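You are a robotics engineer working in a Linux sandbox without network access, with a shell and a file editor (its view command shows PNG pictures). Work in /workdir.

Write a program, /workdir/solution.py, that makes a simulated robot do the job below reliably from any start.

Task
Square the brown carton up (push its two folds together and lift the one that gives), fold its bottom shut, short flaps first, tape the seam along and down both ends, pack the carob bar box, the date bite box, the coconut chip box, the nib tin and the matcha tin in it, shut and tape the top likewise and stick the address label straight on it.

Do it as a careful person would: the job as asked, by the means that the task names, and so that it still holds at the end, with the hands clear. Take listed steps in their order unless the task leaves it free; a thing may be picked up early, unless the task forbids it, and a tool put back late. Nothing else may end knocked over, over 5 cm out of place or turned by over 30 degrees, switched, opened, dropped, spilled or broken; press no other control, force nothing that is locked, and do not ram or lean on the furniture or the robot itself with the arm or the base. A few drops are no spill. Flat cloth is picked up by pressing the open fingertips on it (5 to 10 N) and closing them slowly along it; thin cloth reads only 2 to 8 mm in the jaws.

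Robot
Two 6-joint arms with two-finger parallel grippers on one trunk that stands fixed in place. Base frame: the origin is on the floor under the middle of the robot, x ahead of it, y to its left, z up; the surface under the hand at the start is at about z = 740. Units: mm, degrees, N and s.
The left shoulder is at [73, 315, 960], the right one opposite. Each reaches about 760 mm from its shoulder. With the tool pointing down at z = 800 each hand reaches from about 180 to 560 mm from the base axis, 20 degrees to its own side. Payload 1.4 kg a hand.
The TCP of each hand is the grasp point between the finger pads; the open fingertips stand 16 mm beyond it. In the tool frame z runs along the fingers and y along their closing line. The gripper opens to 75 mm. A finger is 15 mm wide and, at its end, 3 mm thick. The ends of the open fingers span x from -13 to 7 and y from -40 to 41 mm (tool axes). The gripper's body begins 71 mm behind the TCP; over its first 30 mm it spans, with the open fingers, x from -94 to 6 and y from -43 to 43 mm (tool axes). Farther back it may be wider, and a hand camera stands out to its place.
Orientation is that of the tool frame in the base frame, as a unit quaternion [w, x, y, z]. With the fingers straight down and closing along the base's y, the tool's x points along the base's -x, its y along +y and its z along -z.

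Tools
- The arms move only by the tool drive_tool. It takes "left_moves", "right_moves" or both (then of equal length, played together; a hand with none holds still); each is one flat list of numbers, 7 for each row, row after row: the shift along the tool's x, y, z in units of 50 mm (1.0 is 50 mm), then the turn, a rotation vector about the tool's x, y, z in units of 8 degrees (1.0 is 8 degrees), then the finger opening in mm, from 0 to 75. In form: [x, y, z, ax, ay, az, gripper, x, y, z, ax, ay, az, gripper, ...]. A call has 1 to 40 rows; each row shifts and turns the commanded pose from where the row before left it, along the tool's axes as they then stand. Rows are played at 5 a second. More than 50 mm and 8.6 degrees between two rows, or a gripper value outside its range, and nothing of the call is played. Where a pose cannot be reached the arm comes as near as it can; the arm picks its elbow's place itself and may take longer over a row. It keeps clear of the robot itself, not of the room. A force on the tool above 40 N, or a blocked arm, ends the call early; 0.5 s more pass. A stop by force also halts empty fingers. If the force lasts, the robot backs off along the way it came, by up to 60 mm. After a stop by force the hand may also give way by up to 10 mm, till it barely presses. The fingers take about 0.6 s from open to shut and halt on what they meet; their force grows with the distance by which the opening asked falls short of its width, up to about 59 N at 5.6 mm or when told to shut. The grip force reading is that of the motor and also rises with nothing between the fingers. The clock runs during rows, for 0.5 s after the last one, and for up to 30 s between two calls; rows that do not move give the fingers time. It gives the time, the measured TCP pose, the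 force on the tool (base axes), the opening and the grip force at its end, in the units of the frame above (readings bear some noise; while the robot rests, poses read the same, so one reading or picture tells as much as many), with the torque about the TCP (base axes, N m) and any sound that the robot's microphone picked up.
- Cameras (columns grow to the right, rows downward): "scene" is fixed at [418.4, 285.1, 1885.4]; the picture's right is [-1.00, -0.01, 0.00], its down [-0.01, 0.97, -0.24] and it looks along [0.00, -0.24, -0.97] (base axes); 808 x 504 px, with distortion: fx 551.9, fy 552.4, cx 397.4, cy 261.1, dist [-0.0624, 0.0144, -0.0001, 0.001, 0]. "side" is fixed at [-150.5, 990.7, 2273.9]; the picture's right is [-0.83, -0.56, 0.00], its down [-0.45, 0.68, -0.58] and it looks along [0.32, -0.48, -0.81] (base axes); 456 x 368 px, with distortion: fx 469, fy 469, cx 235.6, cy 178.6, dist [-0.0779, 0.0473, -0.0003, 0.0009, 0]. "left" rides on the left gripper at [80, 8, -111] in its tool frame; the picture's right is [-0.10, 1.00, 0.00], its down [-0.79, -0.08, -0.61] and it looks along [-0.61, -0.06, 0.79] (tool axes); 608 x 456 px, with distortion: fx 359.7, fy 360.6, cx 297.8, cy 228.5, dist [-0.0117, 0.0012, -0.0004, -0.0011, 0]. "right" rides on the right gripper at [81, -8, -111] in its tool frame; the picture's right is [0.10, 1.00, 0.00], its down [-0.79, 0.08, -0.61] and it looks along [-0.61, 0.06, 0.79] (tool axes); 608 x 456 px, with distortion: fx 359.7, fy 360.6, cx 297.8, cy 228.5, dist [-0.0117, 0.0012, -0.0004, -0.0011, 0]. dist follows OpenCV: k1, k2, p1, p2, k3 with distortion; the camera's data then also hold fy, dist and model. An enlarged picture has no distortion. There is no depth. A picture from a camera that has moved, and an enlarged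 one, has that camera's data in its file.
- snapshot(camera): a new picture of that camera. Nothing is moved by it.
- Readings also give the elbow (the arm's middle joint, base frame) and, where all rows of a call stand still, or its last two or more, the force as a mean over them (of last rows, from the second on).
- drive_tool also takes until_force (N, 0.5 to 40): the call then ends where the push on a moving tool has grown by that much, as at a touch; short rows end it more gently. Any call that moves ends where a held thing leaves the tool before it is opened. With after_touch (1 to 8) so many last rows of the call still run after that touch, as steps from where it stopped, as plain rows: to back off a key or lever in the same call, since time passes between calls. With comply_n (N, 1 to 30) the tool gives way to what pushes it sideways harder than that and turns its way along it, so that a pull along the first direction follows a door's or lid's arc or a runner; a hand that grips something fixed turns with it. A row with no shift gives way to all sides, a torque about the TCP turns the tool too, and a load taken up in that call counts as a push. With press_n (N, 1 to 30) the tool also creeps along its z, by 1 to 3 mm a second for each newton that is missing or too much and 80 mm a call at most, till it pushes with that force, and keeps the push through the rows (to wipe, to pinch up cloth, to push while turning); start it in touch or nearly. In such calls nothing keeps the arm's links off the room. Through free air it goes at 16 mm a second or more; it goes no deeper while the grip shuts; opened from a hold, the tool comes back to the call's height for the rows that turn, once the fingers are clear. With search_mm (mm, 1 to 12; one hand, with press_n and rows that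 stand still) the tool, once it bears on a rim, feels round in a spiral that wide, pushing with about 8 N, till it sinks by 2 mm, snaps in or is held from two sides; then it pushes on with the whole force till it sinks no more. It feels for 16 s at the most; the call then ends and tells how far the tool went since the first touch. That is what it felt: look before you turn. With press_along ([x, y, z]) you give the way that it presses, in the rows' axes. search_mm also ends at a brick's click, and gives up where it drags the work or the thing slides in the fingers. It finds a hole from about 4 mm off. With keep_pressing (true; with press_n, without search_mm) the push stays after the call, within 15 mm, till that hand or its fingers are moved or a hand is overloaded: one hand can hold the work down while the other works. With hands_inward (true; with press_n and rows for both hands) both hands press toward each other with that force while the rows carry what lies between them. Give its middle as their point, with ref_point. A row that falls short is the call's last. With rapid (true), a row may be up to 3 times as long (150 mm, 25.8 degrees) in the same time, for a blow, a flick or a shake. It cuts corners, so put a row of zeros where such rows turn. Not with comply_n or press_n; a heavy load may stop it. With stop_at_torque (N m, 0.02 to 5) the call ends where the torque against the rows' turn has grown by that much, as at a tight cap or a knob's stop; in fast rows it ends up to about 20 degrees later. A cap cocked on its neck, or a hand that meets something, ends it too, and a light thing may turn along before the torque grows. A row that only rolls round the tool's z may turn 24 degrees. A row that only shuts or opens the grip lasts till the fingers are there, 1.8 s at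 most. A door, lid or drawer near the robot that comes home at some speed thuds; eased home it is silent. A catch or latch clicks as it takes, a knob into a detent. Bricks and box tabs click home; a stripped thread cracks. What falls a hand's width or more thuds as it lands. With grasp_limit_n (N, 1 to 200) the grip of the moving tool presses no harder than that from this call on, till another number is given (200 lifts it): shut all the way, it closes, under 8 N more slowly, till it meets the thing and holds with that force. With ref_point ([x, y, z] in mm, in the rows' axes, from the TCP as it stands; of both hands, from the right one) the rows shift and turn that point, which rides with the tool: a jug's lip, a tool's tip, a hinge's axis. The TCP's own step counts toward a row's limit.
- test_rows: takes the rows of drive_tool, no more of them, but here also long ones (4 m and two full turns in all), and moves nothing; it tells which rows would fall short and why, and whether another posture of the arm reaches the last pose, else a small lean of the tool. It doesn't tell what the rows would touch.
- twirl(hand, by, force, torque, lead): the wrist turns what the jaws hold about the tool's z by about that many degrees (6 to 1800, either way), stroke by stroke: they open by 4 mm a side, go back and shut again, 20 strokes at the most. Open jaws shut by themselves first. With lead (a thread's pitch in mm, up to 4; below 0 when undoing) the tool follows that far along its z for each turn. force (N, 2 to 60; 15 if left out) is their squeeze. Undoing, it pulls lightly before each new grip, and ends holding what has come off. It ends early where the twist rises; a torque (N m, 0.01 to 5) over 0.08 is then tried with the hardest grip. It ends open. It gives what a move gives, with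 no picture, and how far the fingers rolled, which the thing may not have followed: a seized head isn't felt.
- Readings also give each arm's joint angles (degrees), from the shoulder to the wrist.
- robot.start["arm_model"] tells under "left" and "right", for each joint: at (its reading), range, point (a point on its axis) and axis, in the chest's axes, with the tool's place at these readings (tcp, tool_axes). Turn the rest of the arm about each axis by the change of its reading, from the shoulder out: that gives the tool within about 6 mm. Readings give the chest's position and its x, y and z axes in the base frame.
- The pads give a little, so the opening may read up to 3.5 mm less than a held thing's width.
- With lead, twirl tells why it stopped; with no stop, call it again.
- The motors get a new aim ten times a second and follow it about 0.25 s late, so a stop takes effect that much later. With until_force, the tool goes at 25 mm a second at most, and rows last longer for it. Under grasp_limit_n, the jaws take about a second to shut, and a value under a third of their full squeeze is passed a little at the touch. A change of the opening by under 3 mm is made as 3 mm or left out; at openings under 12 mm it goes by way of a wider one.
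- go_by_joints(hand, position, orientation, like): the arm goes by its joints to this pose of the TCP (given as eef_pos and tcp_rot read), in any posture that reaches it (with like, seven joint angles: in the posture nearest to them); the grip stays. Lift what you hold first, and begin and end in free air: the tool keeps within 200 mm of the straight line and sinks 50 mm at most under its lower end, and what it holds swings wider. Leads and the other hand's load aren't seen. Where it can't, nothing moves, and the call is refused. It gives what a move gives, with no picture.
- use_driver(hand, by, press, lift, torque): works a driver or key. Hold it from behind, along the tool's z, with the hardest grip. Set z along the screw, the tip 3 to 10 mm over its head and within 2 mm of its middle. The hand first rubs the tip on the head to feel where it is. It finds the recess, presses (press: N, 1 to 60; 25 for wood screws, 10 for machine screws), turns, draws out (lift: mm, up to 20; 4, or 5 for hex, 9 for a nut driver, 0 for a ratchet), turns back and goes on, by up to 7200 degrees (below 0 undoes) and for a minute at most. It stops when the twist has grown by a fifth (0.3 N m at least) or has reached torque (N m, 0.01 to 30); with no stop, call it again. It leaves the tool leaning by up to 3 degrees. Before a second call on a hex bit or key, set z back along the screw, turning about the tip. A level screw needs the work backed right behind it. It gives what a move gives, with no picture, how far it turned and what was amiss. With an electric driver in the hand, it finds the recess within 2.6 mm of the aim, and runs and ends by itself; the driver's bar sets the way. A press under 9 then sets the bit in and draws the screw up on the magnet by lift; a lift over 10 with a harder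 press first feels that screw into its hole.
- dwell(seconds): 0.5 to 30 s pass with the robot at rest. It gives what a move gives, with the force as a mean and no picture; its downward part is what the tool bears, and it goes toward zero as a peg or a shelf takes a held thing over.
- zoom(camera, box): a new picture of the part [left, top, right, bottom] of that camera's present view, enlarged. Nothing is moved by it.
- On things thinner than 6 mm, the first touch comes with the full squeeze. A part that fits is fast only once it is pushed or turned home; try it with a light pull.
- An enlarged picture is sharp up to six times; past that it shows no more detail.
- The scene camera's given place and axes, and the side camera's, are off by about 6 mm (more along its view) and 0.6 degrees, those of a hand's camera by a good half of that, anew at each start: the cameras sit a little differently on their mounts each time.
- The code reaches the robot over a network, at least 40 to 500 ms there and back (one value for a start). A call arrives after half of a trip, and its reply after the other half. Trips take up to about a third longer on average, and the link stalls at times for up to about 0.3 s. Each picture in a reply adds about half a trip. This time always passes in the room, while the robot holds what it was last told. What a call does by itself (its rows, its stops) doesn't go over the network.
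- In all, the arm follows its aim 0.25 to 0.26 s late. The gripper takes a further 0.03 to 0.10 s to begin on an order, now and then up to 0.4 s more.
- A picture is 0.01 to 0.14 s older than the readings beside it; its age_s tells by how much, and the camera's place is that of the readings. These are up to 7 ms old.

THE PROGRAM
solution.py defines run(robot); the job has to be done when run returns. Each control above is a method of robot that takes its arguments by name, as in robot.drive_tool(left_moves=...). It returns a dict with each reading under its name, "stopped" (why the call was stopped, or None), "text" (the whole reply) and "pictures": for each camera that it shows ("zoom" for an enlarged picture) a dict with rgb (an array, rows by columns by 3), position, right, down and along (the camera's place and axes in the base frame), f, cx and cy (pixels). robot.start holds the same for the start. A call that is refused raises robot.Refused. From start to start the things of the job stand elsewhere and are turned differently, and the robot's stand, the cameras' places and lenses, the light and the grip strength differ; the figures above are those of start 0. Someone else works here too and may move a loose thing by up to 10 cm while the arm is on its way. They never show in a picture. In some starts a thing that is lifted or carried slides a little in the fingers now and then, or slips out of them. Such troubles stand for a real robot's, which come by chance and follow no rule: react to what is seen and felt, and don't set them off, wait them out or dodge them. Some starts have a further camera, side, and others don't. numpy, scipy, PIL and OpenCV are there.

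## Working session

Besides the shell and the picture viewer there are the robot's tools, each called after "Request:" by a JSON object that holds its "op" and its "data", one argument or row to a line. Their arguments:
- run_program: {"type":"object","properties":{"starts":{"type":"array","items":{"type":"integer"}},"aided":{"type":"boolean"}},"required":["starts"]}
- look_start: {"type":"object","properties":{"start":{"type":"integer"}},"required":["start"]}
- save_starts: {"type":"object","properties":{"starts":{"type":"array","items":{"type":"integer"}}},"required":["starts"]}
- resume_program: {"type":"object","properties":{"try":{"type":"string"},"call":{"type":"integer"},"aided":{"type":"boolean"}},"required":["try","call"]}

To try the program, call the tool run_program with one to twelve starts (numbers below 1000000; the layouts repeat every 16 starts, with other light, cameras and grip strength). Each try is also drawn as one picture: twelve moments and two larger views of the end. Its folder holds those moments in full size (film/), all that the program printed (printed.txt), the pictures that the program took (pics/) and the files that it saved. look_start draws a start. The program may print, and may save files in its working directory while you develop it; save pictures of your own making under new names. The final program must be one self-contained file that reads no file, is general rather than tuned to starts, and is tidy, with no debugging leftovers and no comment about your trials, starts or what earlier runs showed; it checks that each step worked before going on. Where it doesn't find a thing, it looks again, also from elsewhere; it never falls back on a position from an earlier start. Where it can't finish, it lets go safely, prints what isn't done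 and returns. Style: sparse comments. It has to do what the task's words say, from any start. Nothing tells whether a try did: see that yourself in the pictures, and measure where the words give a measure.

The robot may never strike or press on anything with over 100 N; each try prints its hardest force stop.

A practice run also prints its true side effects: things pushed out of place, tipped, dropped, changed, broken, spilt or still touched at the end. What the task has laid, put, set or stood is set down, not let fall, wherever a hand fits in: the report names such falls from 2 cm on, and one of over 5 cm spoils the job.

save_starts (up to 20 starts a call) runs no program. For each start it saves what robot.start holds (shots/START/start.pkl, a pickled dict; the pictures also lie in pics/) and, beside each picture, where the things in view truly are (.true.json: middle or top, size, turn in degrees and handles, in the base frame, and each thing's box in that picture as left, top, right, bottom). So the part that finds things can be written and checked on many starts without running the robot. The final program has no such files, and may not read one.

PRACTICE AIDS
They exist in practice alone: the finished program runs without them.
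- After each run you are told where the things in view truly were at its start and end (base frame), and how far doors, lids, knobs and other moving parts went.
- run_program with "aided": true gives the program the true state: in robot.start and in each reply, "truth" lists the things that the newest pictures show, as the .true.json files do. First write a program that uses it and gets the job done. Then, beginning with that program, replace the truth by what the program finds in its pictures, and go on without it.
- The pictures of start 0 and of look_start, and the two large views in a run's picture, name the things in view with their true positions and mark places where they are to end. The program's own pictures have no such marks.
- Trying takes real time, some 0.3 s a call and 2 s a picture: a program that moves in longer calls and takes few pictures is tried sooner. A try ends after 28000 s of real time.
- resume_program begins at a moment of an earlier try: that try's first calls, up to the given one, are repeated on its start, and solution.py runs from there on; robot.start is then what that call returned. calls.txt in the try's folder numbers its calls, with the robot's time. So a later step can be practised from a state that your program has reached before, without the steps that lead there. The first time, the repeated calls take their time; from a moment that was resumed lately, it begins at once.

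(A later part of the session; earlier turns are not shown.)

```bash
cd /workdir; cat src/a_geometry.py src/b_arms.py
```

```text
"""Squares up the brown carton, tapes its bottom, packs it, tapes its top and labels it."""
import re

import cv2
import numpy as np
from scipy import ndimage
from scipy.optimize import least_squares, minimize
from scipy.spatial.transform import Rotation

rad, deg = np.radians, np.degrees
TABLE = 740.0
UP = np.array([0.0, 0.0, 1.0])
DOWN = np.diag([-1.0, 1.0, -1.0])
SIDE = {"left": 1, "right": -1}
LOW = np.array([-148, -88, 17, -88, 2, -118.0])
HIGH = np.array([173, 118, 175, 88, 178, 118.0])
STIFFNESS = np.array([78, 80, 80, 28, 11, 10.0])  # N m per radian


class Trouble(Exception):
    """A step did not have its effect."""


def V(*a):
    return np.array(a, float)


def unit(v):
    return np.asarray(v, float) / np.linalg.norm(v)


def rx(a):
    c, s = np.cos(rad(a)), np.sin(rad(a))
    return np.array([[1, 0, 0], [0, c, -s], [0, s, c]])


def ry(a):
    c, s = np.cos(rad(a)), np.sin(rad(a))
    return np.array([[c, 0, s], [0, 1, 0], [-s, 0, c]])


def rz(a):
    c, s = np.cos(rad(a)), np.sin(rad(a))
    return np.array([[c, -s, 0], [s, c, 0], [0, 0, 1]])


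def rotvec(R):
    return deg(Rotation.from_matrix(R).as_rotvec())


def from_rotvec(v):
    return Rotation.from_rotvec(rad(v)).as_matrix()


def wrap(a, period=360.0):
    return (a + period / 2) % period - period / 2


def heading(v):
    return deg(np.arctan2(v[1], v[0]))


class Place:
    """A level frame on the table. A carton's seam runs along its y."""

    def __init__(self, x, y, yaw):
        self.origin, self.yaw, self.axes = V(x, y, TABLE), float(yaw), rz(yaw)

    def at(self, x, y, z):
        return self.origin + self.axes @ V(x, y, z)

    def local(self, p):
        return (p - self.origin) @ self.axes

    def tip(self, x, y, z, attitude, grip=None):
        """Waypoint that puts the fingertips at a point of this frame."""
        R = self.axes @ attitude
        return self.at(x, y, z) - 16 * R[:, 2], R, grip

    def moved(self, x=0, y=0, yaw=0):
        return Place(*self.at(x, y, 0)[:2], self.yaw + yaw)

    def towards(self, other, k):
        return Place(*(self.origin + k * (other.origin - self.origin))[:2], self.yaw + k * (other.yaw - self.yaw))

    def near(self, other, mm, degrees):
        return np.linalg.norm(self.origin - other.origin) < mm and abs(self.yaw - other.yaw) < degrees


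def shoulder(hand):
    return V(60, 300 * SIDE[hand], 960)


def ik(hand, p, R):
    """Joint angles for a TCP pose and their least margin to a limit, in degrees."""
    s = SIDE[hand]
    w = p - R @ V(44, 0, 166.3) - shoulder(hand)
    yaw = heading(w)
    N = rz(-yaw) @ R @ DOWN
    lean = deg(np.arcsin(np.clip(-N[1, 2], -1, 1)))
    pitch = deg(np.arctan2(N[0, 2], N[2, 2]))
    roll = deg(np.arctan2(N[1, 0], N[1, 1]))
    r = np.hypot(w[0], w[1]) - 20 + 74 * np.sin(rad(pitch))
    h = w[2] + 74 * np.cos(rad(pitch))
    span = np.hypot(r, h)
    d = np.clip(span, 20, 516.2)
    q2 = deg(np.arctan2(r, h) - np.arccos((d * d + 264 ** 2 - 252.24 ** 2) / (2 * 264 * d)))
    q3 = deg(np.arccos((d * d - 264 ** 2 - 252.24 ** 2) / (2 * 264 * 252.24))) + 13.76
    q = V(-s * yaw, q2, q3, wrap(pitch + 180 - q2 - q3), 90 + s * lean, s * roll)
    return q, min(np.min(q - LOW), np.min(HIGH - q), (512 - span) / 1.5)


def links(hand, q):
    """Shoulder, elbow, wrist pitch, wrist centre, TCP and tool axes for joint angles."""
    s = SIDE[hand]
    Z = rz(-s * q[0])
    a = shoulder(hand) + Z @ V(20, 0, 0)
    b = a + Z @ ry(q[1]) @ V(0, 0, 264)
    c = b + Z @ ry(q[1] + q[2] - 90) @ V(245, 0, 60)
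    P = Z @ ry(q[1] + q[2] + q[3] - 180)
    w = c + P @ V(0, 0, -74)
    R = P @ rx(s * (q[4] - 90)) @ rz(s * q[5]) @ DOWN
    return a, b, c, w, w + R @ V(44, 0, 166.3), R


def jacobian(hand, q):
    """TCP shift (m) and turn for one radian of each joint."""
    p, R = links(hand, q)[4:]
    J = np.zeros((6, 6))
    for i in range(6):
        p1, R1 = links(hand, q + 0.01 * np.eye(6)[i])[4:]
        D = R1 @ R.T
        J[:, i] = np.r_[(p1 - p) / 1000, D[2, 1], D[0, 2], D[1, 0]] / rad(0.01)
    return J


def margin(hand, waypoints):
    return min(ik(hand, *w[:2])[1] for w in waypoints)


STAY = (None, None, None)
FREE = {"left": V(0, 0, 0), "right": V(0, 0, 0)}


def both(*pairs):
    return {hand: [pair[hand] for pair in pairs] for hand in SIDE}


class Arms:
    """Drives the arms along waypoints (position, axes, opening), making up for their soft, sticky joints."""

    def __init__(self, robot):
        self.robot, self.now = robot, robot.start
        self.aim = {h: self.pose(h) for h in SIDE}
        self.sent = dict(self.aim)
        self.grip = {h: float(np.clip(self.width(h), 0, 75)) for h in SIDE}
        self.sense, self.wrench, self.offset = ({h: np.zeros(6) for h in SIDE} for _ in range(3))
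        self.sounds = []

    def call(self, control, **arguments):
        try:
            reply = getattr(self.robot, control)(**arguments)
        except self.robot.Refused as refusal:
            raise Trouble(f"{control} was refused: {refusal}")
        if "left_eef_pos" in reply:
            self.now = reply
        for line in re.findall(r"heard: (.*)", reply["text"]):
            self.sounds += re.findall(r"[a-z]+", line)
        return reply

    def pose(self, hand):
        w, x, y, z = self.now[hand + "_tcp_rot"]
        return V(*self.now[hand + "_eef_pos"]), Rotation.from_quat([x, y, z, w]).as_matrix()

    def tip(self, hand):
        p, R = self.pose(hand)
        return p + 16 * R[:, 2]

    def width(self, hand):
        return self.now[hand + "_gripper_width"]

    def dwell(self, seconds):
        self.call("dwell", seconds=seconds)

    def forget(self, hand):
        self.aim[hand] = self.sent[hand] = self.pose(hand)
        for state in (self.sense, self.wrench, self.offset):
            state[hand] = np.zeros(6)

    def by_joints(self, hand, p, R):
        x, y, z, w = Rotation.from_matrix(R).as_quat().tolist()
        reply = self.call("go_by_joints", hand=hand, position=p.tolist(), orientation=[w, x, y, z])
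        self.forget(hand)
        if reply["stopped"]:
            raise Trouble(reply["stopped"])
        self.aim[hand] = self.sent[hand] = (p, R)

    def interpolate(self, paths, speed, spin, by_joints):
        poses, at, grip = [], dict(self.aim), dict(self.grip)
        for i in range(max(map(len, paths.values()))):
            goal, n = {}, 1
            for h, path in paths.items():
                p, R, opening = path[min(i, len(path) - 1)]
                goal[h] = (at[h][0] if p is None else p, at[h][1] if R is None else R)
                grip[h] = grip[h] if opening is None else opening
                way = np.linalg.norm(goal[h][0] - at[h][0]) / speed
                n = max(n, int(np.ceil(max(way, np.linalg.norm(rotvec(at[h][1].T @ goal[h][1])) / spin) - 1e-6)))
            for k in np.arange(1, n + 1) / n:
                step = {}
                for h, (p, R) in goal.items():
                    p0, R0 = at[h]
                    if by_joints:
                        step[h] = (*links(h, (1 - k) * ik(h, p0, R0)[0] + k * ik(h, p, R)[0])[4:], grip[h])
                    else:
                        step[h] = (p0 + k * (p - p0), R0 @ from_rotvec(k * rotvec(R0.T @ R)), grip[h])
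                poses.append(step)
            at.update(goal)
        return poses

    def command(self, hand, q, sense, wrench):
        """The pose to ask for so that the arm stands at q and pushes with the wrench."""
        reach = np.linalg.norm((links(hand, q)[3] - shoulder(hand))[:2])
        friction = V(0.27, 0.95 + 0.003 * (reach - 330), 0.87, 0.72, 0.6, 0.55)
        give = deg(jacobian(hand, q).T @ wrench / STIFFNESS) if wrench.any() else 0
        return links(hand, np.clip(q + give + friction * sense + self.offset[hand], LOW + 3, HIGH - 3))[4:]

    def move(self, left=None, right=None, speed=30, spin=6, hold=2, push=None, ramp=3, by_joints=False, **options):
        """Speed and spin are per row; push gives each hand a force or wrench, reached over ramp rows and kept."""
        paths = {h: path for h, path in (("left", left), ("right", right)) if path}
        push = push or {}
        paths.update({h: [STAY] for h in push if h not in paths})
        poses = self.interpolate(paths, speed, spin, by_joints)
        poses += poses[-1:] * hold
        for h in paths:
            if margin(h, [poses[-1][h]]) < -25:
                raise Trouble(f"the {h} hand cannot reach there")
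        before, sent, rows = dict(self.wrench), dict(self.sent), []
        self.wrench.update({h: np.r_[w, np.zeros(6)][:6] for h, w in push.items()})
        joints = {h: ik(h, *self.aim[h])[0] for h in paths}
        for i, step in enumerate(poses):
            goal, n, k = {}, 1, min(1, (i + 1) / min(ramp, len(poses)))
            for h in paths:
                q = ik(h, *step[h][:2])[0]
                self.sense[h], joints[h] = np.clip(self.sense[h] + (q - joints[h]) / 0.12, -1, 1), q
                p, R = goal[h] = self.command(h, q, self.sense[h], (1 - k) * before[h] + k * self.wrench[h])
                n = max(n, int(np.linalg.norm(p - sent[h][0]) / 49) + 1,
                        int(np.linalg.norm(rotvec(sent[h][1].T @ R)) / 8.4) + 1)
            for rest in range(n, 0, -1):
                row = {}
                for h, (p, R) in goal.items():
                    shift, turn = (p - sent[h][0]) / rest, rotvec(sent[h][1].T @ R) / rest
                    row[h] = np.round(np.r_[sent[h][1].T @ shift / 50, turn / 8, step[h][2]], 7).tolist()
                    sent[h] = (sent[h][0] + shift, sent[h][1] @ from_rotvec(turn))
                rows.append(row)
        for i in range(0, len(rows), 40):
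            part = rows[i:i + 40]
            reply = self.call("drive_tool", **{h + "_moves": sum((row[h] for row in part), []) for h in paths}, **options)
            self.grip.update({h: part[-1][h][6] for h in paths})
            if reply["stopped"] or "out of reach" in reply["text"]:
                for h in paths:
                    self.by_joints(h, *self.pose(h))
                raise Trouble(reply["stopped"] or "a pose was out of reach")
        self.sent = sent
        self.aim.update({h: poses[-1][h][:2] for h in paths})

    def go(self, hand, *waypoints, push=None, **options):
        self.move(**{hand: list(waypoints) or [STAY]}, push=None if push is None else {hand: push}, **options)

    def shift(self, hand, by, **options):
        self.go(hand, (self.aim[hand][0] + by, None, None), **options)

    def fingers(self, hand, opening, hold=3, **options):
        self.go(hand, (None, None, opening), hold=hold, **options)

    def trim(self, hand, contact=None, gain=0.7, lever=V(0, 0, 0)):
        """Offsets the joints against the pose error, except along the normal of a contact at the lever's end."""
        (p, R), (p0, R0) = self.pose(hand), self.aim[hand]
        error = np.r_[(p0 - p) / 1000, rad(rotvec(R0 @ R.T))]
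        if contact is not None:
            error[:3] -= contact * (contact @ (error[:3] + np.cross(error[3:], lever / 1000)))
        change = deg(np.linalg.solve(jacobian(hand, ik(hand, p0, R0)[0]), error))
        self.offset[hand] = np.clip(self.offset[hand] + gain * change, -8, 8)

    def settle(self, hand, times=1):
        for _ in range(times):
            self.trim(hand)
            self.go(hand, hold=1)

    def untrim(self, *hands):
        for h in hands or SIDE:
            self.offset[h] = np.zeros(6)

    def park(self, *hands):
        """Takes hands that are in free air out of the cameras' way."""
        self.untrim(*hands)
        hands = hands or tuple(SIDE)
        self.move(**{h: [(V(290, 350 * SIDE[h], 1010), ry(-20) @ DOWN, None)] for h in hands},
                  speed=40, spin=8, hold=0, by_joints=True, push={h: FREE[h] for h in hands})
```

```bash
cd /workdir; cat src/c_vision.py src/d_steps.py dev/h.py
```

```text
TALL, SHORT = 179.0, 106.0  # height of the shut end, bottom up and bottom down


class Eyes:
    pass


FOLD_AT = Place(400, -25, 17)  # both hands reach the short flaps here
TAPE_AT = Place(445, -20, 60)  # here the gun passes the holding arm
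ROLLER, ROLL = V(141.5, -50.5, 0), V(37, 8.5, 0)  # in the gun's frame
GUN_Z = 37
TURN_GRIP, TAPE_GRIP = V(-52, -17.5, 0), V(-38, -17.5, 0)
TAPE_HAND = ry(-10) @ DOWN @ rz(180)


def along_seam(pitch, lean=0):
    """Fingers closing across the seam, pointing away from its near end and, by lean, to the near side."""
    return rz(-90) @ rx(-lean) @ ry(-pitch) @ DOWN


def on_flap(half, angle, r, off):
    """Outward and upward place of a point that stands off a flap's outer face."""
    a = rad(angle)
    return half - r * np.sin(a) + off * np.cos(a), r * np.cos(a) + off * np.sin(a)


class Job:
    def __init__(self, robot):
        self.arms = Arms(robot)
        self.eyes = Eyes(self.arms)
        self.box = self.gun = self.gun_home = None
        self.top = TALL

    def survey(self):
        self.arms.park()
        self.eyes.survey()
        self.box, self.gun_home = self.eyes.flat(), self.eyes.gun()
        self.gun = self.gun_home

    def slide(self, start, end, z, half, across):
        """Slides a flat-topped thing from start to end under the fingertips of both hands."""
        arms = self.arms

        def tips(k, up):
            frame, pair = start.towards(end, k), {}
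            for h, s in SIDE.items():
                p = frame.origin + rz(across + (k - 0.5) * (end.yaw - start.yaw)) @ V(0, s * half, z + up)
                far = p - shoulder(h)
                R = rz(heading(far)) @ ry(-np.interp(np.hypot(*far[:2]), [400, 540], [12, 26])) @ DOWN
                pair[h] = (p - 16 * R[:, 2], R, 0)
            return pair

        down = {h: -7 * UP for h in SIDE}
        arms.move(**both(tips(0, 110)), by_joints=True, hold=0)
        arms.move(**both(tips(0, 25)), hold=0)
        arms.move(**both(tips(0, 3)), speed=6, hold=0)
        arms.move(push=down)
        arms.move(**both(*[tips(k, 3) for k in np.linspace(0, 1, 7)]), speed=8)
        arms.move(push=FREE)
        arms.move(**both(tips(1, 25), tips(1, 110)), speed=20, hold=0)

    def lay_out(self):
        low, high = self.eyes.free_span
        y = np.clip(-25, low + 295, high - 145) if high - low > 440 else (low + high) / 2 + 75
        goal = Place(max(400, self.eyes.table_front + 90), y - 75, 0)
        for _ in range(7):
            middle = self.box.moved(y=-75)
            if middle.near(goal, 15, 5):
                return
            end = Place(*goal.origin[:2], middle.yaw + np.clip(-middle.yaw, -40, 40))
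            self.slide(middle, end, 9, 95, 0)
            self.arms.park()
            self.box = self.eyes.flat(end.moved(y=75))
        raise Trouble("the flat carton would not slide into place")

    def square(self):
        """Pushes the folds together and swings the one that rises over, a little past square."""
        arms, flat = self.arms, self.box
        C = flat.axes

        def folds(gap, z, lean):
            return {"left": flat.tip(0, 115 + gap, z[0], rx(-22) @ rz(25) @ ry(-10) @ DOWN, 0),
                    "right": flat.tip(0, -265 - gap, z[1], rx(-lean) @ rz(-25 * (lean < 0)) @ ry(-10) @ DOWN, 0)}

        def squeeze(left, down, right):
            return {"left": C @ V(0, -left, -down), "right": C @ V(0, right, 0)}

        def backstop(t):
            k = np.clip((t - 24) / 48, 0, 1)
            return flat.tip(0, 115, floor[0], rx(-22 - 13 * k) @ rz(25 - 25 * k) @ ry(-10) @ DOWN)

        def lifter(t):
            c, s = np.cos(rad(t)), np.sin(rad(t))
            A = rx(-max(8, heading((220 + 150 * c, 150 * s)) - 8)) @ ry(-10 - t / 9) @ DOWN
            return flat.tip(*V(0, -113 - 150 * c, floor[1] + 150 * s) + A[:, 2] * np.clip((t - 15) * 0.7, 0, 20), A)

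        def swing(start, end, force, hold=0):
            ts = np.linspace(start, end, abs(end - start) // 3 + 1)[1:]
            diagonal = unit(V(0, 220 + 150 * np.cos(rad(end)), -150 * np.sin(rad(end))))
            arms.move(left=[backstop(t) for t in ts], right=[lifter(t) for t in ts], hold=hold,
                      push={"left": C @ V(0, -0.7 * force, -5), "right": force * C @ diagonal})

        arms.move(**both(folds(16, (150, 150), -12)), by_joints=True, hold=0)
        for lean, rise in [(-12, 5), (-12, 4), (10, 0), (-12, 6), (-12, 3), (10, 1), (-12, 7), (-12, 5)]:
            arms.move(**both(folds(16, (25, 25), lean)), hold=0)
            arms.move(**both(folds(16, (-4, -4), lean)), speed=12)
            floor = V(*[arms.tip(h)[2] - TABLE for h in SIDE])
            z = floor + V(0, rise)
            arms.move(**both(folds(16, z, lean)), speed=3)
            arms.move(**both(folds(0, z, lean)), speed=4, push=squeeze(4, 3, 3))
            arms.move(hold=3, push=squeeze(12, 6, 13))
            if np.linalg.norm(arms.tip("left") - arms.tip("right")) > 352:
                arms.move(**both(folds(0, z + V(0, 8), lean)), speed=2, hold=3, ramp=6, push=squeeze(30, 13, 35))
                arms.go("right", folds(-3, z + V(0, 32), lean)["right"], speed=3, hold=0)
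                swing(15, 24, 10)
                swing(24, 51, 4)
                swing(51, 72, 3, 2)
                lag = (arms.aim["right"][0] - arms.pose("right")[0]) @ C[:, 1]
                self.note("square", lean, rise, floor, lag)
                if lag < 32:
                    break
                swing(72, 15, 3)
            arms.move(**both(folds(0, z + V(0, 2), lean)), speed=8, push=squeeze(4, 3, 3))
            arms.move(**both(folds(18, z + 3, lean)), speed=6, push=FREE)
        else:
            raise Trouble("neither fold of the carton would rise")
        swing(72, 114, 4)
        arms.shift("right", C @ V(0, 48, -15), speed=6)
        arms.dwell(7)
        p, stop = arms.aim["right"][0], backstop(114)[0]
        arms.go("right", (p + C @ V(0, -110, 35), None, None), (p + C @ V(0, -210, 45), None, None),
                speed=12, hold=0, push=FREE["right"])
        arms.move(push=FREE)
        arms.move(left=[(stop + C @ V(0, 20, 30), None, None), (stop + C @ V(0, 70, 170), None, None)],
                  right=[(p + C @ V(0, -220, 100), None, None)], hold=0)
        arms.park()
        self.box, angle = self.eyes.tube(flat)
        if abs(angle - 90) > 15:
            raise Trouble("the carton is not square")

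    def stand(self):
        """Lifts the lying carton by its upper bottom flap and stands it bottom up."""
        arms, tube = self.arms, self.box
        goal = FOLD_AT.moved(x=5, y=-5, yaw=-2)

        def hand(pitch):
            return ry(-pitch) @ DOWN @ rz(-90)

        def holding(x, z):
            return goal.tip(*V(x, 0, z) - 35 * hand(20)[:, 2], hand(20))

        A = hand(45)
        inward, across = A[:, 2], unit(V(1, 0, 1))
        edge = V(-125.5, 0, 155) + 40 * inward + 20 * across
        arms.go("right", tube.tip(*edge - 90 * inward + 40 * UP, A, 75), by_joints=True, hold=0)
        arms.go("right", tube.tip(*edge - 60 * inward, A), tube.tip(*edge, A), speed=15)
        arms.go("right", tube.tip(*edge + 72 * across, A), speed=12, hold=0)
        arms.fingers("right", 0)
        self.note("flap", arms.width("right"))
        arms.go("right", holding(-65, 245), speed=14, spin=4)
        arms.go("right", *[holding(228 * np.sin(rad(a)) - 75, 228 * np.cos(rad(a))) for a in (10, 20, 30, 41)], speed=12)
        arms.fingers("right", 75)
        arms.shift("right", 10 * UP - 75 * arms.aim["right"][1][:, 2])
        arms.park()
        self.box = self.eyes.box(goal, self.top, 0, 0)

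    def drag(self, goal, short, mm=15, degrees=4):
        """Moves the open carton by its far long flap."""
        arms, A = self.arms, along_seam(35)
        for _ in range(4):
            if self.box.near(goal, mm, degrees):
                return
            start, pinch = self.box, V(76.7, 40, self.top + 45)
            clear = pinch + V(0, 35, 55)
            arms.go("left", start.tip(*clear, A, 70), by_joints=True, hold=0)
            arms.go("left", start.tip(*pinch, A), speed=12)
            arms.fingers("left", 0, grasp_limit_n=200)
            arms.go("left", *[start.towards(goal, k).tip(*pinch, A) for k in (0.25, 0.5, 0.75, 1)], speed=8, spin=3)
            arms.settle("left")
            arms.fingers("left", 60)
            arms.untrim("left")
            arms.go("left", goal.tip(*clear, A), speed=15, hold=0)
            arms.park("left")
            self.box = self.eyes.box(goal, self.top, short, 0)
        raise Trouble("the carton would not move into place")

    def fold(self, half, hinge, finger, off, end):
        """Folds two opposite flaps inward at once; the push follows the angle and radius that the hands read."""
        arms, box = self.arms, self.box
        out = {h: s * (V(0, 1, 0) if half > 100 else V(1, 0, 0)) for h, s in SIDE.items()}

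        def radius(a):
            return np.interp(a, [30, 90], [58, 50])

        def pair(a, away=0, up=0):
            tips = {}
            for h in SIDE:
                x, z = on_flap(half, a, radius(a), off[h])
                spot, attitude, grip = finger(h, a)
                tips[h] = box.tip(*spot + out[h] * (x + away) + UP * (hinge + z + up), attitude, grip)
            return tips

        arms.move(**both(pair(0, 22, 50)), by_joints=True, hold=0)
        arms.move(**both(pair(0, 22), pair(0)), speed=10)
        force, angle, stalled = {h: V(2, 0) for h in SIDE}, dict.fromkeys(SIDE, 0), 0
        while min(angle.values()) < end and stalled < 5:
            least = min(angle.values())
            goal = min(least + 14, end + 8)
            c, s = np.cos(rad(goal - 6)), np.sin(rad(goal - 6))
            push = {h: box.axes @ (f[0] * (-c * out[h] - s * UP) + f[1] * (c * UP - s * out[h])) for h, f in force.items()}
            arms.move(**both(pair(goal)), speed=8, hold=1, ramp=2, push=push)
            for h in SIDE:
                p = box.local(arms.tip(h))
                x, z = half - p @ out[h], p[2] - hinge
                r = np.hypot(x, z)
                angle[h] = deg(np.arctan2(x, z) + np.arcsin(min(1, off[h] / r)))
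                force[h] = np.clip(force[h] + V((goal - angle[h] - 3) * 0.22, (radius(angle[h]) - r) * 0.2), [1, -5], [17, 6])
            self.note("fold", goal, angle, force)
            stalled = stalled + 1 if min(angle.values()) < least + 1.5 else 0
        back = [pair(a, 0, 4) for a in np.arange(end - 20, 59, -20)]
        arms.move(**both(*back, pair(45, 10, 20), pair(20, 10, 55)), speed=15, hold=0, push=FREE)
        arms.park()

    def fold_short(self):
        """Creases the short flaps far inward, so that they stay down by themselves."""
        def finger(h, a):
            s = SIDE[h]
            return V(10, 0, 0), ry(-12) @ rx(-s * np.interp(a, [90, 156], [27, 16])) @ DOWN @ rz(90 * s), 0

        self.drag(FOLD_AT, 0, 30, 10)
        self.fold(111.7, self.top - 5.7, finger, {"left": 7, "right": 7}, 148)
        self.box = self.eyes.box(self.box, self.top, 88, 0)

    def fold_long(self):
        def finger(h, a):
            return V(0, 35, 0), *((along_seam(27, 25), 0) if h == "left" else (ry(-33) @ DOWN, 70))

        self.drag(TAPE_AT, 88)
        self.fold(76.7, self.top - 2, finger, {"left": 6, "right": 7}, 88)
        self.box = self.eyes.box(self.box, self.top, 88, 48)
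"""development harness: truth-backed eyes, notes, resume"""
import sys,pickle,glob
from lib import *
import lib
from PIL import Image
np.set_printoptions(precision=1,suppress=True,linewidth=200)
def I(v):
    if isinstance(v,dict): return '/'.join(I(x) for x in v.values())
    if isinstance(v,Place): return I([*v.origin[:2],v.yaw])
    if isinstance(v,str): return v
    return ','.join(str(int(round(x))) for x in np.atleast_1d(v))
Place.__repr__=lambda s:I(s)
sys.path.insert(0,'/workdir/dev')
from core import project,rays,on_plane
class DevArms(Arms):
    calls=0;job=None
    def __init__(s,robot): super().__init__(robot);s.truth={};s.take(robot.start)
    def take(s,r):
        for t in r.get('truth') or []: s.truth[t['name'].replace('brown carton ','')]=dict(t,seen=s.calls)
    def call(s,control,**kw):
        s.calls+=1;r=super().call(control,**kw);s.take(r)
        if r.get('stopped'):print('  STOP',s.calls,r['stopped'][:160])
        for l in r['text'].split('\n'):
            if control=='drive_tool' and not l.startswith(('left_','right_','chest','time_s','left joints','right joints','truth','stop','heard')): print('  ##',s.calls,l[:200])
        return r
    def move(s,left=None,right=None,**kw):
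        for h,W in(('left',left),('right',right)):
            W=[(w[0],s.aim[h][1] if w[1] is None else w[1]) for w in W or [] if w[0] is not None]
            if W and margin(h,W)<2: w=min(W,key=lambda w:ik(h,*w)[1]);print('  !! reach',s.calls,h,I(margin(h,W)),I(w[0]),I(ik(h,*w)[0]))
        super().move(left,right,**kw);s.job.save()
    def dwell(s,t): super().dwell(t);s.job.save()
class TrueEyes:
    def __init__(s,arms): s.arms=arms
    def snap(s,*cams):
        for c in cams or('scene','side'):
            if c in s.arms.robot.start.get('pictures',{c:0}) or c!='side' or s.arms.robot.start['time_s']>0:
                try:s.arms.call('snapshot',camera=c)
                except Trouble:pass
        return {k:t for k,t in s.arms.truth.items() if t['seen']>=s.arms.calls-1}
    def survey(s):
        s.snap();T=s.arms.truth;g=[V(*T[k]['centre']) for k in('carob bar box','coconut chip box')];b=g[0]+(g[1]-g[0])*110/155
        s.table_front=b[0]-175;s.free_span=(T['red tape gun']['centre'][1]+90,b[1]-80);s.note('span',s.free_span,s.table_front)
    def note(s,*a):s.arms.job.note(*a)
    def flat(s,guess=None):
        t=s.snap()['brown carton'];p=Place(*t['centre'][:2],wrap(t['yaw']+90));s.note('flat',p);return p
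    def gun(s,guess=None):
        s.snap();t=s.arms.truth['red tape gun'];p=Place(*t['centre'][:2],t['yaw']);s.note('gun',p,t['tilt']);return p
    def good(s,name):
        s.snap('scene','left');t=s.arms.truth[name];return Place(*t['centre'][:2],t['yaw'])
    def fit(s,show=True):
        T=s.snap();M={'brown carton':V(-76.5,0,0),'back wall':V(76.5,0,0),'left wall':V(0,111.5,0),'right wall':V(0,-111.5,0)}
        for e,k0 in(('top',1),('bottom',-1)):
            for n,d in(('front',V(-1,0,0)),('back',V(1,0,0)),('left',V(0,1,0)),('right',V(0,-1,0))):
                k=f'{n} {e} flap'
                if k in T: a=rad(T[k]['now']);M[k]=d*(V(76.5,111.5,0)-36*np.sin(a))+V(0,0,k0*(51+36*np.cos(a)))
        ks=[k for k in M if k in T];A=np.array([M[k] for k in ks]);B=np.array([T[k]['centre'] for k in ks])
        U,S,Vt=np.linalg.svd((B-B.mean(0)).T@(A-A.mean(0)));R=U@Vt;c=B.mean(0)-R@A.mean(0);yaw=heading(R[:,1])-90
        if show:s.note('box',c,wrap(yaw-45,180)+45,'top',R[:,2]*100,' '.join(''.join(w[0] for w in k.split()[:2])+f"{T[k]['now']:.0f}" for k in sorted(ks,key=lambda x:x.split()[1:2]+[x]) if 'now' in T[k] and k not in('back wall',)))
        s.T=T;return c,wrap(yaw-45,180)+45,R
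    def tube(s,guess):
        c,yaw,R=s.fit();return Place(*c[:2],yaw),[s.T[k]['now'] for k in('left wall','right wall','back wall') if k in s.T][0]
    def box(s,guess,top,short,long):
        c,yaw,R=s.fit();assert abs(R[2,2])>.97;return Place(*c[:2],yaw)
class Dev(Job):
    quiet=()
    def __init__(s,robot,eyes=TrueEyes):
        old=lib.Arms,lib.Eyes;lib.Arms,lib.Eyes=DevArms,eyes;super().__init__(robot);lib.Arms,lib.Eyes=old;s.arms.job=s
        if robot.start['time_s']>0:
            key=s.key();best=(1e9,None)
            for f in sorted(glob.glob('/workdir/runs/*/state2.pkl'))[::-1][:60]:
                with open(f,'rb') as fh:
                    try:
                        while 1:
                            k,v=pickle.load(fh);e=np.abs(k-key).sum()
                            if e<best[0]-1e-6 or (e<best[0]+1e-6 and best[2]==f): best=(e,v,f)
                    except EOFError: pass
            for o,d in zip((s,s.arms,s.eyes),pickle.loads(best[1])): o.__dict__.update(d)
            print('resumed at',s.arms.calls,'err',round(best[0],2));assert best[0]<6
    def key(s): n=s.arms.now;return np.r_[n['time_s'],n['left_eef_pos'],n['right_eef_pos']]
    def save(s):
        v=[{k:x for k,x in o.__dict__.items() if k not in('arms','eyes','robot','now','job','quiet','cams')} for o in(s,s.arms,s.eyes)]
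        with open('state2.pkl','ab') as f: pickle.dump((s.key(),pickle.dumps(v)),f)
    def note(s,*a):
        if a[0] not in s.quiet: print(f'#{s.arms.calls}',*[I(x) for x in a])
    def do(s,*names):
        for n in names:
            getattr(s,n)();s.save();print(f"== {n} done #{s.arms.calls} t{s.arms.now['time_s']:.0f}")
    def view(s,cam,P,r,name):
        if not hasattr(s,'cams'): s.cams={}
        if cam in SIDE or cam not in s.cams: s.cams[cam]=s.arms.call('snapshot',camera=cam)['pictures'][cam]
        c=p=s.cams[cam]
        if r:
            uv=project(c,P);k=max(15,r*c['f']/((np.array(P)-c['position'])@c['along']));H,W=c['rgb'].shape[:2];uv=np.clip(uv,20,[W-20,H-20])
            p=s.arms.call('zoom',camera=cam,box=[int(x) for x in(max(0,uv[0]-k),max(0,uv[1]-k),min(W,uv[0]+k),min(H,uv[1]+k))])['pictures']['zoom']
        Image.fromarray(p['rgb']).save(name+'.png');pickle.dump((p,dict(s.arms.truth),{k:v for k,v in s.arms.now.items() if k not in('pictures','truth')}),open(name+'.pkl','wb'))
```

```bash
cd /workdir; cat dev/st.py | tail -215
```

```text
    b.path(left=[P(90)],joint=True,hold=0);b.path(left=[P(40),P(0)],v=10,hold=0)
    b.go('left',push={'left':V(0,0,-F)},ramp=5,hold=7,tag='shut')
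def fold_long(b,c,C,z,look=False):
    o=V(c[0],c[1],z);S={'left':1,'right':-1};Y={'left':0,'right':-10}
    R={'left':C@rx(-50)@DOWN,'right':C@ry(-35)@DOWN};G={'left':0,'right':75}
    def W(h,a,out=0,up=0):
        x,zz=flap_point(76.7,1,a,np.interp(a,[30,90],[55,50]),9 if h=='left' else 6)
        return tip(o+C@V(S[h]*(x+out),Y[h],zz+up),R[h],G[h])
    b.path(**{h:[W(h,0,20,55)] for h in S},joint=True,hold=0)
    b.path(**{h:[W(h,0,20),W(h,0,0)] for h in S},v=10)
    F={h:3 for h in S};A={h:0 for h in S}
    for i in range(16):
        T={h:min(A[h]+15,96) for h in S}
        b.path(**{h:[W(h,T[h])] for h in S},v=8,hold=2,ramp=2,push={h:C@V(-S[h]*np.cos(rad(T[h]-8)),0,-np.sin(rad(T[h]-8)))*F[h] for h in S})
        o_=''
        for h in S:
            x,_,zz=C.T@(tip_of(b,h)-o);x=76.7-S[h]*x;r=np.hypot(x,zz);a=deg(np.arctan2(x,zz)+np.arcsin(min(1,(9 if h=='left' else 6)/r)))
            o_+=f' | F{F[h]:.0f} a{a:.0f} r{r:.0f}'
            F[h]=np.clip(F[h]+(T[h]-a-3)*.25,2,16);A[h]=a
        if look: b.snap('scene');b.snap('side');print(o_,[b.truth[s+' bottom flap']['now'] for s in('back','front')])
        if min(A.values())>86: break
    if look:true_box(b);b.view('scene',o,220,'l1')
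    b.path(**{h:[W(h,70),W(h,45,10,15),W(h,20,10,55)] for h in S},v=15,push=FREE)
def fold_long(b,c,C,z,look=False):
    o=V(c[0],c[1],z);S={'left':1,'right':-1};Y={'left':0,'right':-5};off={'left':9,'right':6}
    R={'left':C@rx(-50)@DOWN,'right':C@ry(-35)@DOWN};G={'left':0,'right':75}
    rr=lambda a:np.interp(a,[30,90],[58,50])
    def W(h,a,out=0,up=0):
        x,zz=flap_point(76.7,1,a,rr(a),off[h])
        return tip(o+C@V(S[h]*(x+out),Y[h],zz+up),R[h],G[h])
    b.path(**{h:[W(h,0,20,50)] for h in S},joint=True,hold=0)
    b.path(**{h:[W(h,0,20),W(h,0,0)] for h in S},v=10)
    F={h:V(2,0) for h in S};A={h:0 for h in S}
    for i in range(20):
        T=min(min(A.values())+14,96)
        ax=lambda h,a:C@np.column_stack([V(-S[h]*np.cos(rad(a)),0,-np.sin(rad(a))),V(-S[h]*np.sin(rad(a)),0,np.cos(rad(a)))])
        b.path(**{h:[W(h,T)] for h in S},v=8,hold=1,ramp=2,push={h:ax(h,T-6)@F[h] for h in S})
        o_=''
        for h in S:
            x,_,zz=C.T@(tip_of(b,h)-o);x=76.7-S[h]*x;r=np.hypot(x,zz);a=deg(np.arctan2(x,zz)+np.arcsin(min(1,off[h]/r)))
            o_+=f' | F{I(F[h])} a{a:.0f} r{r:.0f}'
            F[h]=np.clip(F[h]+V((T-a-3)*.22,(rr(a)-r)*.2),[1,-5],[18,6]);A[h]=a
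        if look: b.snap('scene');b.snap('side');print(o_,[b.truth[s+' bottom flap']['now'] for s in('back','front')],I(b.truth['brown carton']['centre']))
        if min(A.values())>86: break
    if look:true_box(b);b.view('scene',o,220,'l1')
    b.path(**{h:[W(h,70),W(h,45,10,15),W(h,20,10,55)] for h in S},v=15,push=FREE)
def turn_gun(b,o,y0,o1,y1):
    G=gun_grasp(72,-52,0)
    b.path(right=[at(o,y0,G,110,60)],joint=True,hold=0)
    b.path(right=[at(o,y0,G,30)],hold=0);b.path(right=[at(o,y0,G,0)],v=10)
    b.go('right',g=0,hold=4)
    b.path(right=[at(o,y0,G,22)],v=6,push={'right':V(0,0,3)})
    b.path(right=[at(o1,y1,G,22),at(o1,y1,G,0)],v=10,w=5,push={'right':V(0,0,0)},ramp=99,tag='set')
    b.go('right',g=60,hold=3);b.path(right=[at(o1,y1,G,110)],hold=0)
def shut_pose(c,C,z,y,g=75,tilt=45): return tip(V(c[0],c[1],z)+C@V(0,y,0),C@rx(-tilt)@DOWN@rz(90),g)
def hold_shut(b,c,C,z,y,F=16):
    b.path(left=[shut_pose(c,C,z+85,y)],joint=True,hold=0);b.path(left=[shut_pose(c,C,z+40,y),shut_pose(c,C,z,y)],v=10,hold=0)
    b.go('left',g=55,push={'left':V(0,0,-F)},ramp=5,hold=7,tag='shut')
KP=V(78,80,80,28,11,10)
def pose_error(b,h):
    p,R=b.pose(h);c,C=b.cmd[h];return np.r_[(c-p)/1000,rad(rotvec(C@R.T))]
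def trim(b,h,n=None,gain=0.7,rot=True):
    J=np.linalg.inv(jacobian(h,ik(h,*b.cmd[h])[0]));P=np.eye(6)
    if n is not None:P[:3,:3]-=np.outer(n,n)
    if not rot:P[3:,3:]=0
    return b.mem['push'][h]+gain*P@J.T@np.diag(KP)@J@P@pose_error(b,h)
def settle(b,h,n=None,k=3,tag=None):
    for i in range(k): b.go(h,push={h:trim(b,h,n)},ramp=1,hold=1,tag=tag if i==k-1 else None)
def tapes(b):
    for k,v in b.truth.items():
        if 'tape' in k and 'gun' not in k: print('   ',v)
def trim(b,h,n=None,gain=0.7):
    e=pose_error(b,h)
    if n is not None:e[:3]-=n*(n@e[:3])
    T=b.mem.setdefault('trim',{k:np.zeros(6) for k in SIDE})
    T[h]=np.clip(T[h]+gain*deg(np.linalg.solve(jacobian(h,ik(h,*b.cmd[h])[0]),e)),-10,10)
def untrim(b,h): b.mem.setdefault('trim',{k:np.zeros(6) for k in SIDE})[h]=np.zeros(6)
def settle(b,h,n=None,k=3,tag=None):
    for i in range(k): trim(b,h,n);assert b.go(h,hold=1,tag=tag if i==k-1 else None)
def gun_go(b,L,psi,G,F=V(0,0,0),**kw):
    W=[gun_pose(P,psi,g,G) for P,g in L];arm=(L[-1][0]-W[-1][0])/1000
    return b.path(right=W,push={'right':np.r_[F+V(0,0,4),np.cross(arm,F)]},**kw)
def roller(b,G):
    p,R=b.pose('right');A=R@G[1].T;return p+A@(ROLLER-G[0]),deg(np.arcsin(-A[2,1]))
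def gun_runner(b,c,yaw,G,cam='side',spot=(80,890)):
    C=rz(yaw);t=C[:,1];P=lambda y,z:V(c[0],c[1],z)+t*y
    def go(L,F,tag,name=None,**kw):
        gun_go(b,[(P(y,z),g) for y,z,g in L],yaw+90,G,F[0]*t+F[1]*UP,**kw);p,g=roller(b,G);o=f'{tag} #{b.calls} roller '+I(C.T@(p-V(c[0],c[1],0)))+f' g{g:.0f} F'+I(C.T@b.force('right'))+' '+''.join(re.findall('heard: (.*)',b.last['text']))
        cc,K=true_box(b,False);print(o,'| box',I(C.T@(cc-c)),round(seam_yaw(K)),round(deg(np.arcsin(K[2,1]))))
        if name:b.view(cam,P(*spot),130,name)
    return go
def side_on(n,lam,phi,sign):
    u=turn(n,phi)@-UP;return tool(np.cos(rad(lam))*u+np.sin(rad(lam))*n,sign*np.cross(u,n))
def clamp_plan(path,half,lams=(45,55,65)):
    """path: (point between the tips, seam yaw); best hand attitudes in the box's frame"""
    out={}
    for h,s in SIDE.items():
        best=(-1e9,)
        for lam in lams:
            for phi in range(-75,76,15):
                for sign in(1,-1):
                    R=side_on(V(0,-s,0),lam,phi,sign);m=1e9
                    for c,yaw in path:
                        p,Q=tip(c+rz(yaw)@V(0,s*half,0),rz(yaw)@R);B=placed(hand_balls(),p,Q)[:7+1]
                        m=min(m,ik(h,p,Q)[1],(np.min(B[:,2]-B[:,3])-815),trunk_gap(B))
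                    if min(m,30)+lam/10-abs(phi)/30>best[0]: best=(min(m,30)+lam/10-abs(phi)/30,R,lam,phi,sign,round(m))
        out[h]=best[1];print(h,best[2:])
    return out
def clamp_at(A,c,yaw,gap,up=0): return {h:tip(c+rz(yaw)@V(0,s*(113.5+gap),up),rz(yaw)@A[h],0) for h,s in SIDE.items()}
def grab(b,A,c,yaw,F):
    for h in SIDE: untrim(b,h)
    b.path(**seq(clamp_at(A,c,yaw,45,70)),joint=True,hold=0,push=FREE)
    b.path(**seq(clamp_at(A,c,yaw,20)),v=20,hold=0)
    b.path(**seq(clamp_at(A,c,yaw,-3)),v=5,hold=0)
    b.path(**seq(clamp_at(A,c,yaw,-3)),push=inward(rz(yaw),F),ramp=4,hold=4,tag='clamp')
def let_go(b,A,c,yaw):
    b.path(**seq(clamp_at(A,c,yaw,3)),push=FREE,ramp=4,hold=3)
    b.path(**seq(clamp_at(A,c,yaw,25),clamp_at(A,c,yaw,45,90)),v=15,hold=0)
def move_box(b,c,yaw,c2,yaw2,F=14,lift=0):
    A=clamp_plan([(c,yaw),(c2,yaw2)],118);grab(b,A,c,yaw,F);true_box(b)
    if lift: b.path(**seq(clamp_at(A,c,yaw,-3,lift)),v=6,tag='lift');true_box(b)
    ks=np.linspace(0,1,4)[1:]
    for k in ks: b.path(**seq(clamp_at(A,c+(c2-c)*k,yaw+(yaw2-yaw)*k,-3,lift)),v=10,w=4,push=inward(rz(yaw+(yaw2-yaw)*k),F),ramp=99,hold=0)
    b.path(**seq(clamp_at(A,c2,yaw2,-3)),v=5,tag='there');true_box(b);b.view('scene',c2,300,'m')
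    let_go(b,A,c2,yaw2)
ATT=np.array([rz(a)@ry(-t)@DOWN@rz(r) for t in range(0,91,10) for a in range(0,360,15 if t else 360) for r in range(0,360,20)])
def box_gaps(Q,rad_,centre,half):
    d=np.abs(Q-centre)-half
    return np.min(np.linalg.norm(np.maximum(d,0),axis=-1)+np.minimum(d.max(-1),0)-rad_,axis=-1)
def attitude(h,frames,n,solids,lam=30,floor=812,show=True):
    """tool axes in a local frame for a fingertip at its origin that pushes along n, clear of solids (centre, half sizes)"""
    B=hand_balls();B=B[B[:,2]<-5];Q=np.einsum('nij,kj->nki',ATT,B[:,:3]-V(0,0,16))
    clear=np.min([box_gaps(Q,B[:,3],*s) for s in solids],0);slope=deg(np.arcsin(np.clip(ATT[:,:,2]@n,-1,1)))
    low=np.min((Q[...,2]-B[:,3])[:,B[:,2]<-60],1)+min(f[0][2] for f in frames)-floor
    best=(-1e9,)
    for i in np.flatnonzero((clear>4)&(slope>lam)&(low>0)):
        s=min(clear[i],14)+min(slope[i],55)/4;m=25
        for o,C in frames:
            m=min(m,ik(h,*tip(o,C@ATT[i]))[1])
            if s+m<best[0]: break
        else: best=(s+m,ATT[i],m,clear[i],slope[i])
    if show:print(h,I(best[2:]),'z',I(best[1][:,2]*100),'x',I(best[1][:,0]*100))
    return best[1],best[2]
def trim(b,h,n=None,gain=0.7,arm=V(0,0,0)):
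    e=pose_error(b,h)
    if n is not None:e[:3]-=n*(n@(e[:3]+np.cross(e[3:],arm/1000)))
    T=b.mem.setdefault('trim',{k:np.zeros(6) for k in SIDE})
    T[h]=np.clip(T[h]+gain*deg(np.linalg.solve(jacobian(h,ik(h,*b.cmd[h])[0]),e)),-8,8)
def hold_shut(b,c,C,z,y,F=16):
    untrim(b,'left')
    b.path(left=[shut_pose(c,C,z+85,y)],joint=True,hold=0,push={'left':V(0,0,0)});b.path(left=[shut_pose(c,C,z+50,y)],v=15);settle(b,'left',None,1)
    for dz,f in((35,0),(20,.2),(8,.45),(0,.75),(0,1)):
        b.path(left=[shut_pose(c,C,z+dz,y)],v=10,hold=1,push={'left':V(0,0,-F*f)},ramp=2);trim(b,'left',UP,.5)
    b.go('left',g=60,hold=3,tag='shut')
def tape(b,c,yaw,top,G,look=False):
    C=rz(yaw);t=C[:,1];psi=yaw+90;P=lambda y,z:V(c[0],c[1],top+z)+t*y
    def go(L,F,tag=None,n=None,name=None,gain=.6,**kw):
        assert gun_go(b,[(P(y,z),g) for y,z,g in L],psi,G,F[0]*t+F[1]*UP,**kw);p,g=roller(b,G);p=C.T@(p-P(0,0));snd=''.join(re.findall('heard: (.*)',b.last['text']))
        if gain:trim(b,'right',n,gain,P(*L[-1][:2])-b.cmd['right'][0])
        if tag and look: cc,K=true_box(b,False);print(f'{tag} #{b.calls} roller {I(p)} g{g:.0f} {snd} | box',I(C.T@(cc-c)),round(seam_yaw(K)))
        if name and look:b.view('side',P(0,0),200,name)
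        return p
    go([(-170,40,10)],(0,0),joint=True);go([(-145,-60,12)],(0,0),'near',v=15);go([(-135,-60,12)],(0,0))
    p=go([(-120,-60,12)],(3,0),'touch',t,v=4,hold=3);y0=p[1]
    go([(y0,-60,12)],(8,0),'press',t);go([(y0,-35,12)],(8,0),'up',t,v=5)
    p=go([(y0,-9,12)],(8,0),'up',t,v=5,name='t0');y0=p[1]
    go([(y0-2,-9,12)],(0,0),gain=0,hold=1)
    go([(y0-2,8,12),(y0+5,17,12),(y0+20,17,12)],(0,0),'round',v=5)
    p=go([(y0+20,9,12)],(0,-3),'touch',UP,v=4,hold=3);z0=p[2]
    go([(y0+20,z0,12)],(0,-7),'press',UP)
    for y,g in((-70,5),(-40,-2),(-15,-10)): go([(y,z0,g)],(0,-7),'top',UP,v=6,w=3)
    untrim(b,'left');b.go('left',push={'left':V(0,0,0)},hold=2);b.shift('left',t*10+UP*25,v=10,hold=0)
    H=lambda x,y,z:tip(P(y,z)+C[:,0]*x,C@rz(-145)@ry(-45)@DOWN,0)
    b.path(left=[H(60,60,25),H(58,20,20),H(58,20,-2)],v=10,w=6);b.go('left',push={'left':V(0,0,-20)},ramp=4,hold=4,tag='hold')
    for y,g in((15,-20),(45,-35),(75,-50),(y0+228,-57)): p=go([(y,z0,g)],(0,-7),'top',UP,v=6,w=3)
    y1=y0+251+2;z0=p[2]
    go([(y0+228,z0+2,-57)],(0,0),gain=0,hold=1)
    go([(y1-5,z0+3,-57),(y1+7,z0-8,-57),(y1+7,z0-22,-57)],(0,0),'round',v=5,name='t1')
    p=go([(y1-4,z0-22,-57)],(-3,0),'touch',t,v=4,hold=3);y1=p[1]
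    go([(y1,z0-22,-57)],(-8,0),'press',t)
    for z in(-45,-70):go([(y1,z0+z,-57)],(-8,0),'down',t,v=5)
    go([(y1+2,z0-70,-57)],(0,0),gain=0,hold=1,name='t2');go([(y1+45,z0-60,-50)],(0,0),'cut',v=6)
    go([(y1+45,z0+10,-30)],(0,0),'off',name='t3')
    b.go('left',push={'left':V(0,0,0)},hold=2);b.shift('left',C[:,0]*40+UP*50,hold=0)
def tape(b,c,yaw,top,G,look=False,N=8,D=20):
    C=rz(yaw);t=C[:,1];psi=yaw+90;P=lambda y,z:V(c[0],c[1],top+z)+t*y;hold=[D]
    def go(L,F,tag=None,n=None,name=None,gain=.5,back=0,**kw):
        W=[gun_pose(P(y,z),psi,g,G) for y,z,g in L];arm=P(*L[-1][:2])-W[-1][0];F=F[0]*t+F[1]*UP
        assert b.path(right=W,left=[(None,None)],push={'right':np.r_[F+V(0,0,4),np.cross(arm/1000,F)],'left':-back*t-hold[0]*UP},**kw)
        p,g=roller(b,G);p=C.T@(p-P(0,0));snd=''.join(re.findall('heard: (.*)',b.last['text']))
        if gain:trim(b,'right',n,gain,arm)
        if tag and look: cc,K=true_box(b,False);print(f'{tag} #{b.calls} roller {I(p)} g{g:.0f} {snd} | box',I(C.T@(cc-c)),round(seam_yaw(K)),'L',I(C.T@(tip_of(b,'left')-P(0,0))))
        if name and look:b.view('side',P(0,0),200,name)
        return p
    go([(-160,40,10)],(0,0),joint=True);go([(-145,-60,10)],(0,0),v=15);go([(-135,-60,10)],(0,0),'near');free=b.mem['trim']['right'].copy()
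    p=go([(-120,-60,10)],(3,0),'touch',t,v=4,hold=3,back=2);y0=p[1]
    go([(y0,-60,10)],(N,0),'press',t,back=N-2);go([(y0,-35,10)],(N,0),'up',t,v=5,back=N-2)
    p=go([(y0,-12,10)],(N,0),'up',t,v=5,back=N-2,name='t0');y0=p[1];b.mem['trim']['right']=free.copy()
    p=go([(y0,0,10),(y0+2,8,10),(y0+8,14,10),(y0+20,15,10)],(1.5,0),'round',v=4,gain=0,ramp=4)
    assert p[1]>y0+14
    p=go([(y0+34,10,10)],(2,-N+1),'press',UP,v=3,ramp=3);z0=p[2];assert z0>3
    for y,g in((-65,4),(-40,-3),(-15,-10)): p=go([(y,z0,g)],(1,-N+1),'top',UP,v=6,w=3);assert p[2]>z0-8
    untrim(b,'left');b.go('left',push={'left':V(0,0,0)},hold=2);b.shift('left',t*10+UP*25,v=10,hold=0)
    H=lambda x,y,z:tip(P(y,z)+C[:,0]*x,C@rz(-145)@ry(-45)@DOWN,0)
    b.path(left=[H(60,60,25),H(56,20,20)],v=10,w=6);settle(b,'left',None,1);b.path(left=[H(56,20,-2)],v=6);b.go('left',push={'left':V(0,0,-D)},ramp=4,hold=4,tag='hold')
    for y,g in((15,-20),(45,-35),(75,-50),(y0+226,-57)): p=go([(y,z0,g)],(0,-N+1),'top',UP,v=6,w=3)
    y1=y0+251+2;z0=p[2]
    go([(y0+230,z0,-57)],(0,0),gain=0,hold=1)
    go([(y1-5,z0+2,-57),(y1+7,z0-8,-57),(y1+7,z0-22,-57)],(0,0),'round',v=5,name='t1')
    p=go([(y1-4,z0-22,-57)],(-3,0),'touch',t,v=4,hold=3,back=-2);y1=p[1];assert p[2]<z0-14
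    go([(y1,z0-28,-57)],(-N,-1),'press',t,back=2-N,v=2)
    for z in(-50,-72):go([(y1,z0+z,-57)],(-N,0),'down',t,v=5,back=2-N)
    go([(y1+2,z0-72,-57)],(0,0),gain=0,hold=1,name='t2');go([(y1+45,z0-62,-50)],(0,0),'cut',v=6)
    go([(y1+45,z0+10,-30)],(0,0),'off',name='t3')
    untrim(b,'left');b.go('left',push={'left':V(0,0,0)},hold=2);b.shift('left',C[:,0]*40+UP*50,hold=0)
```

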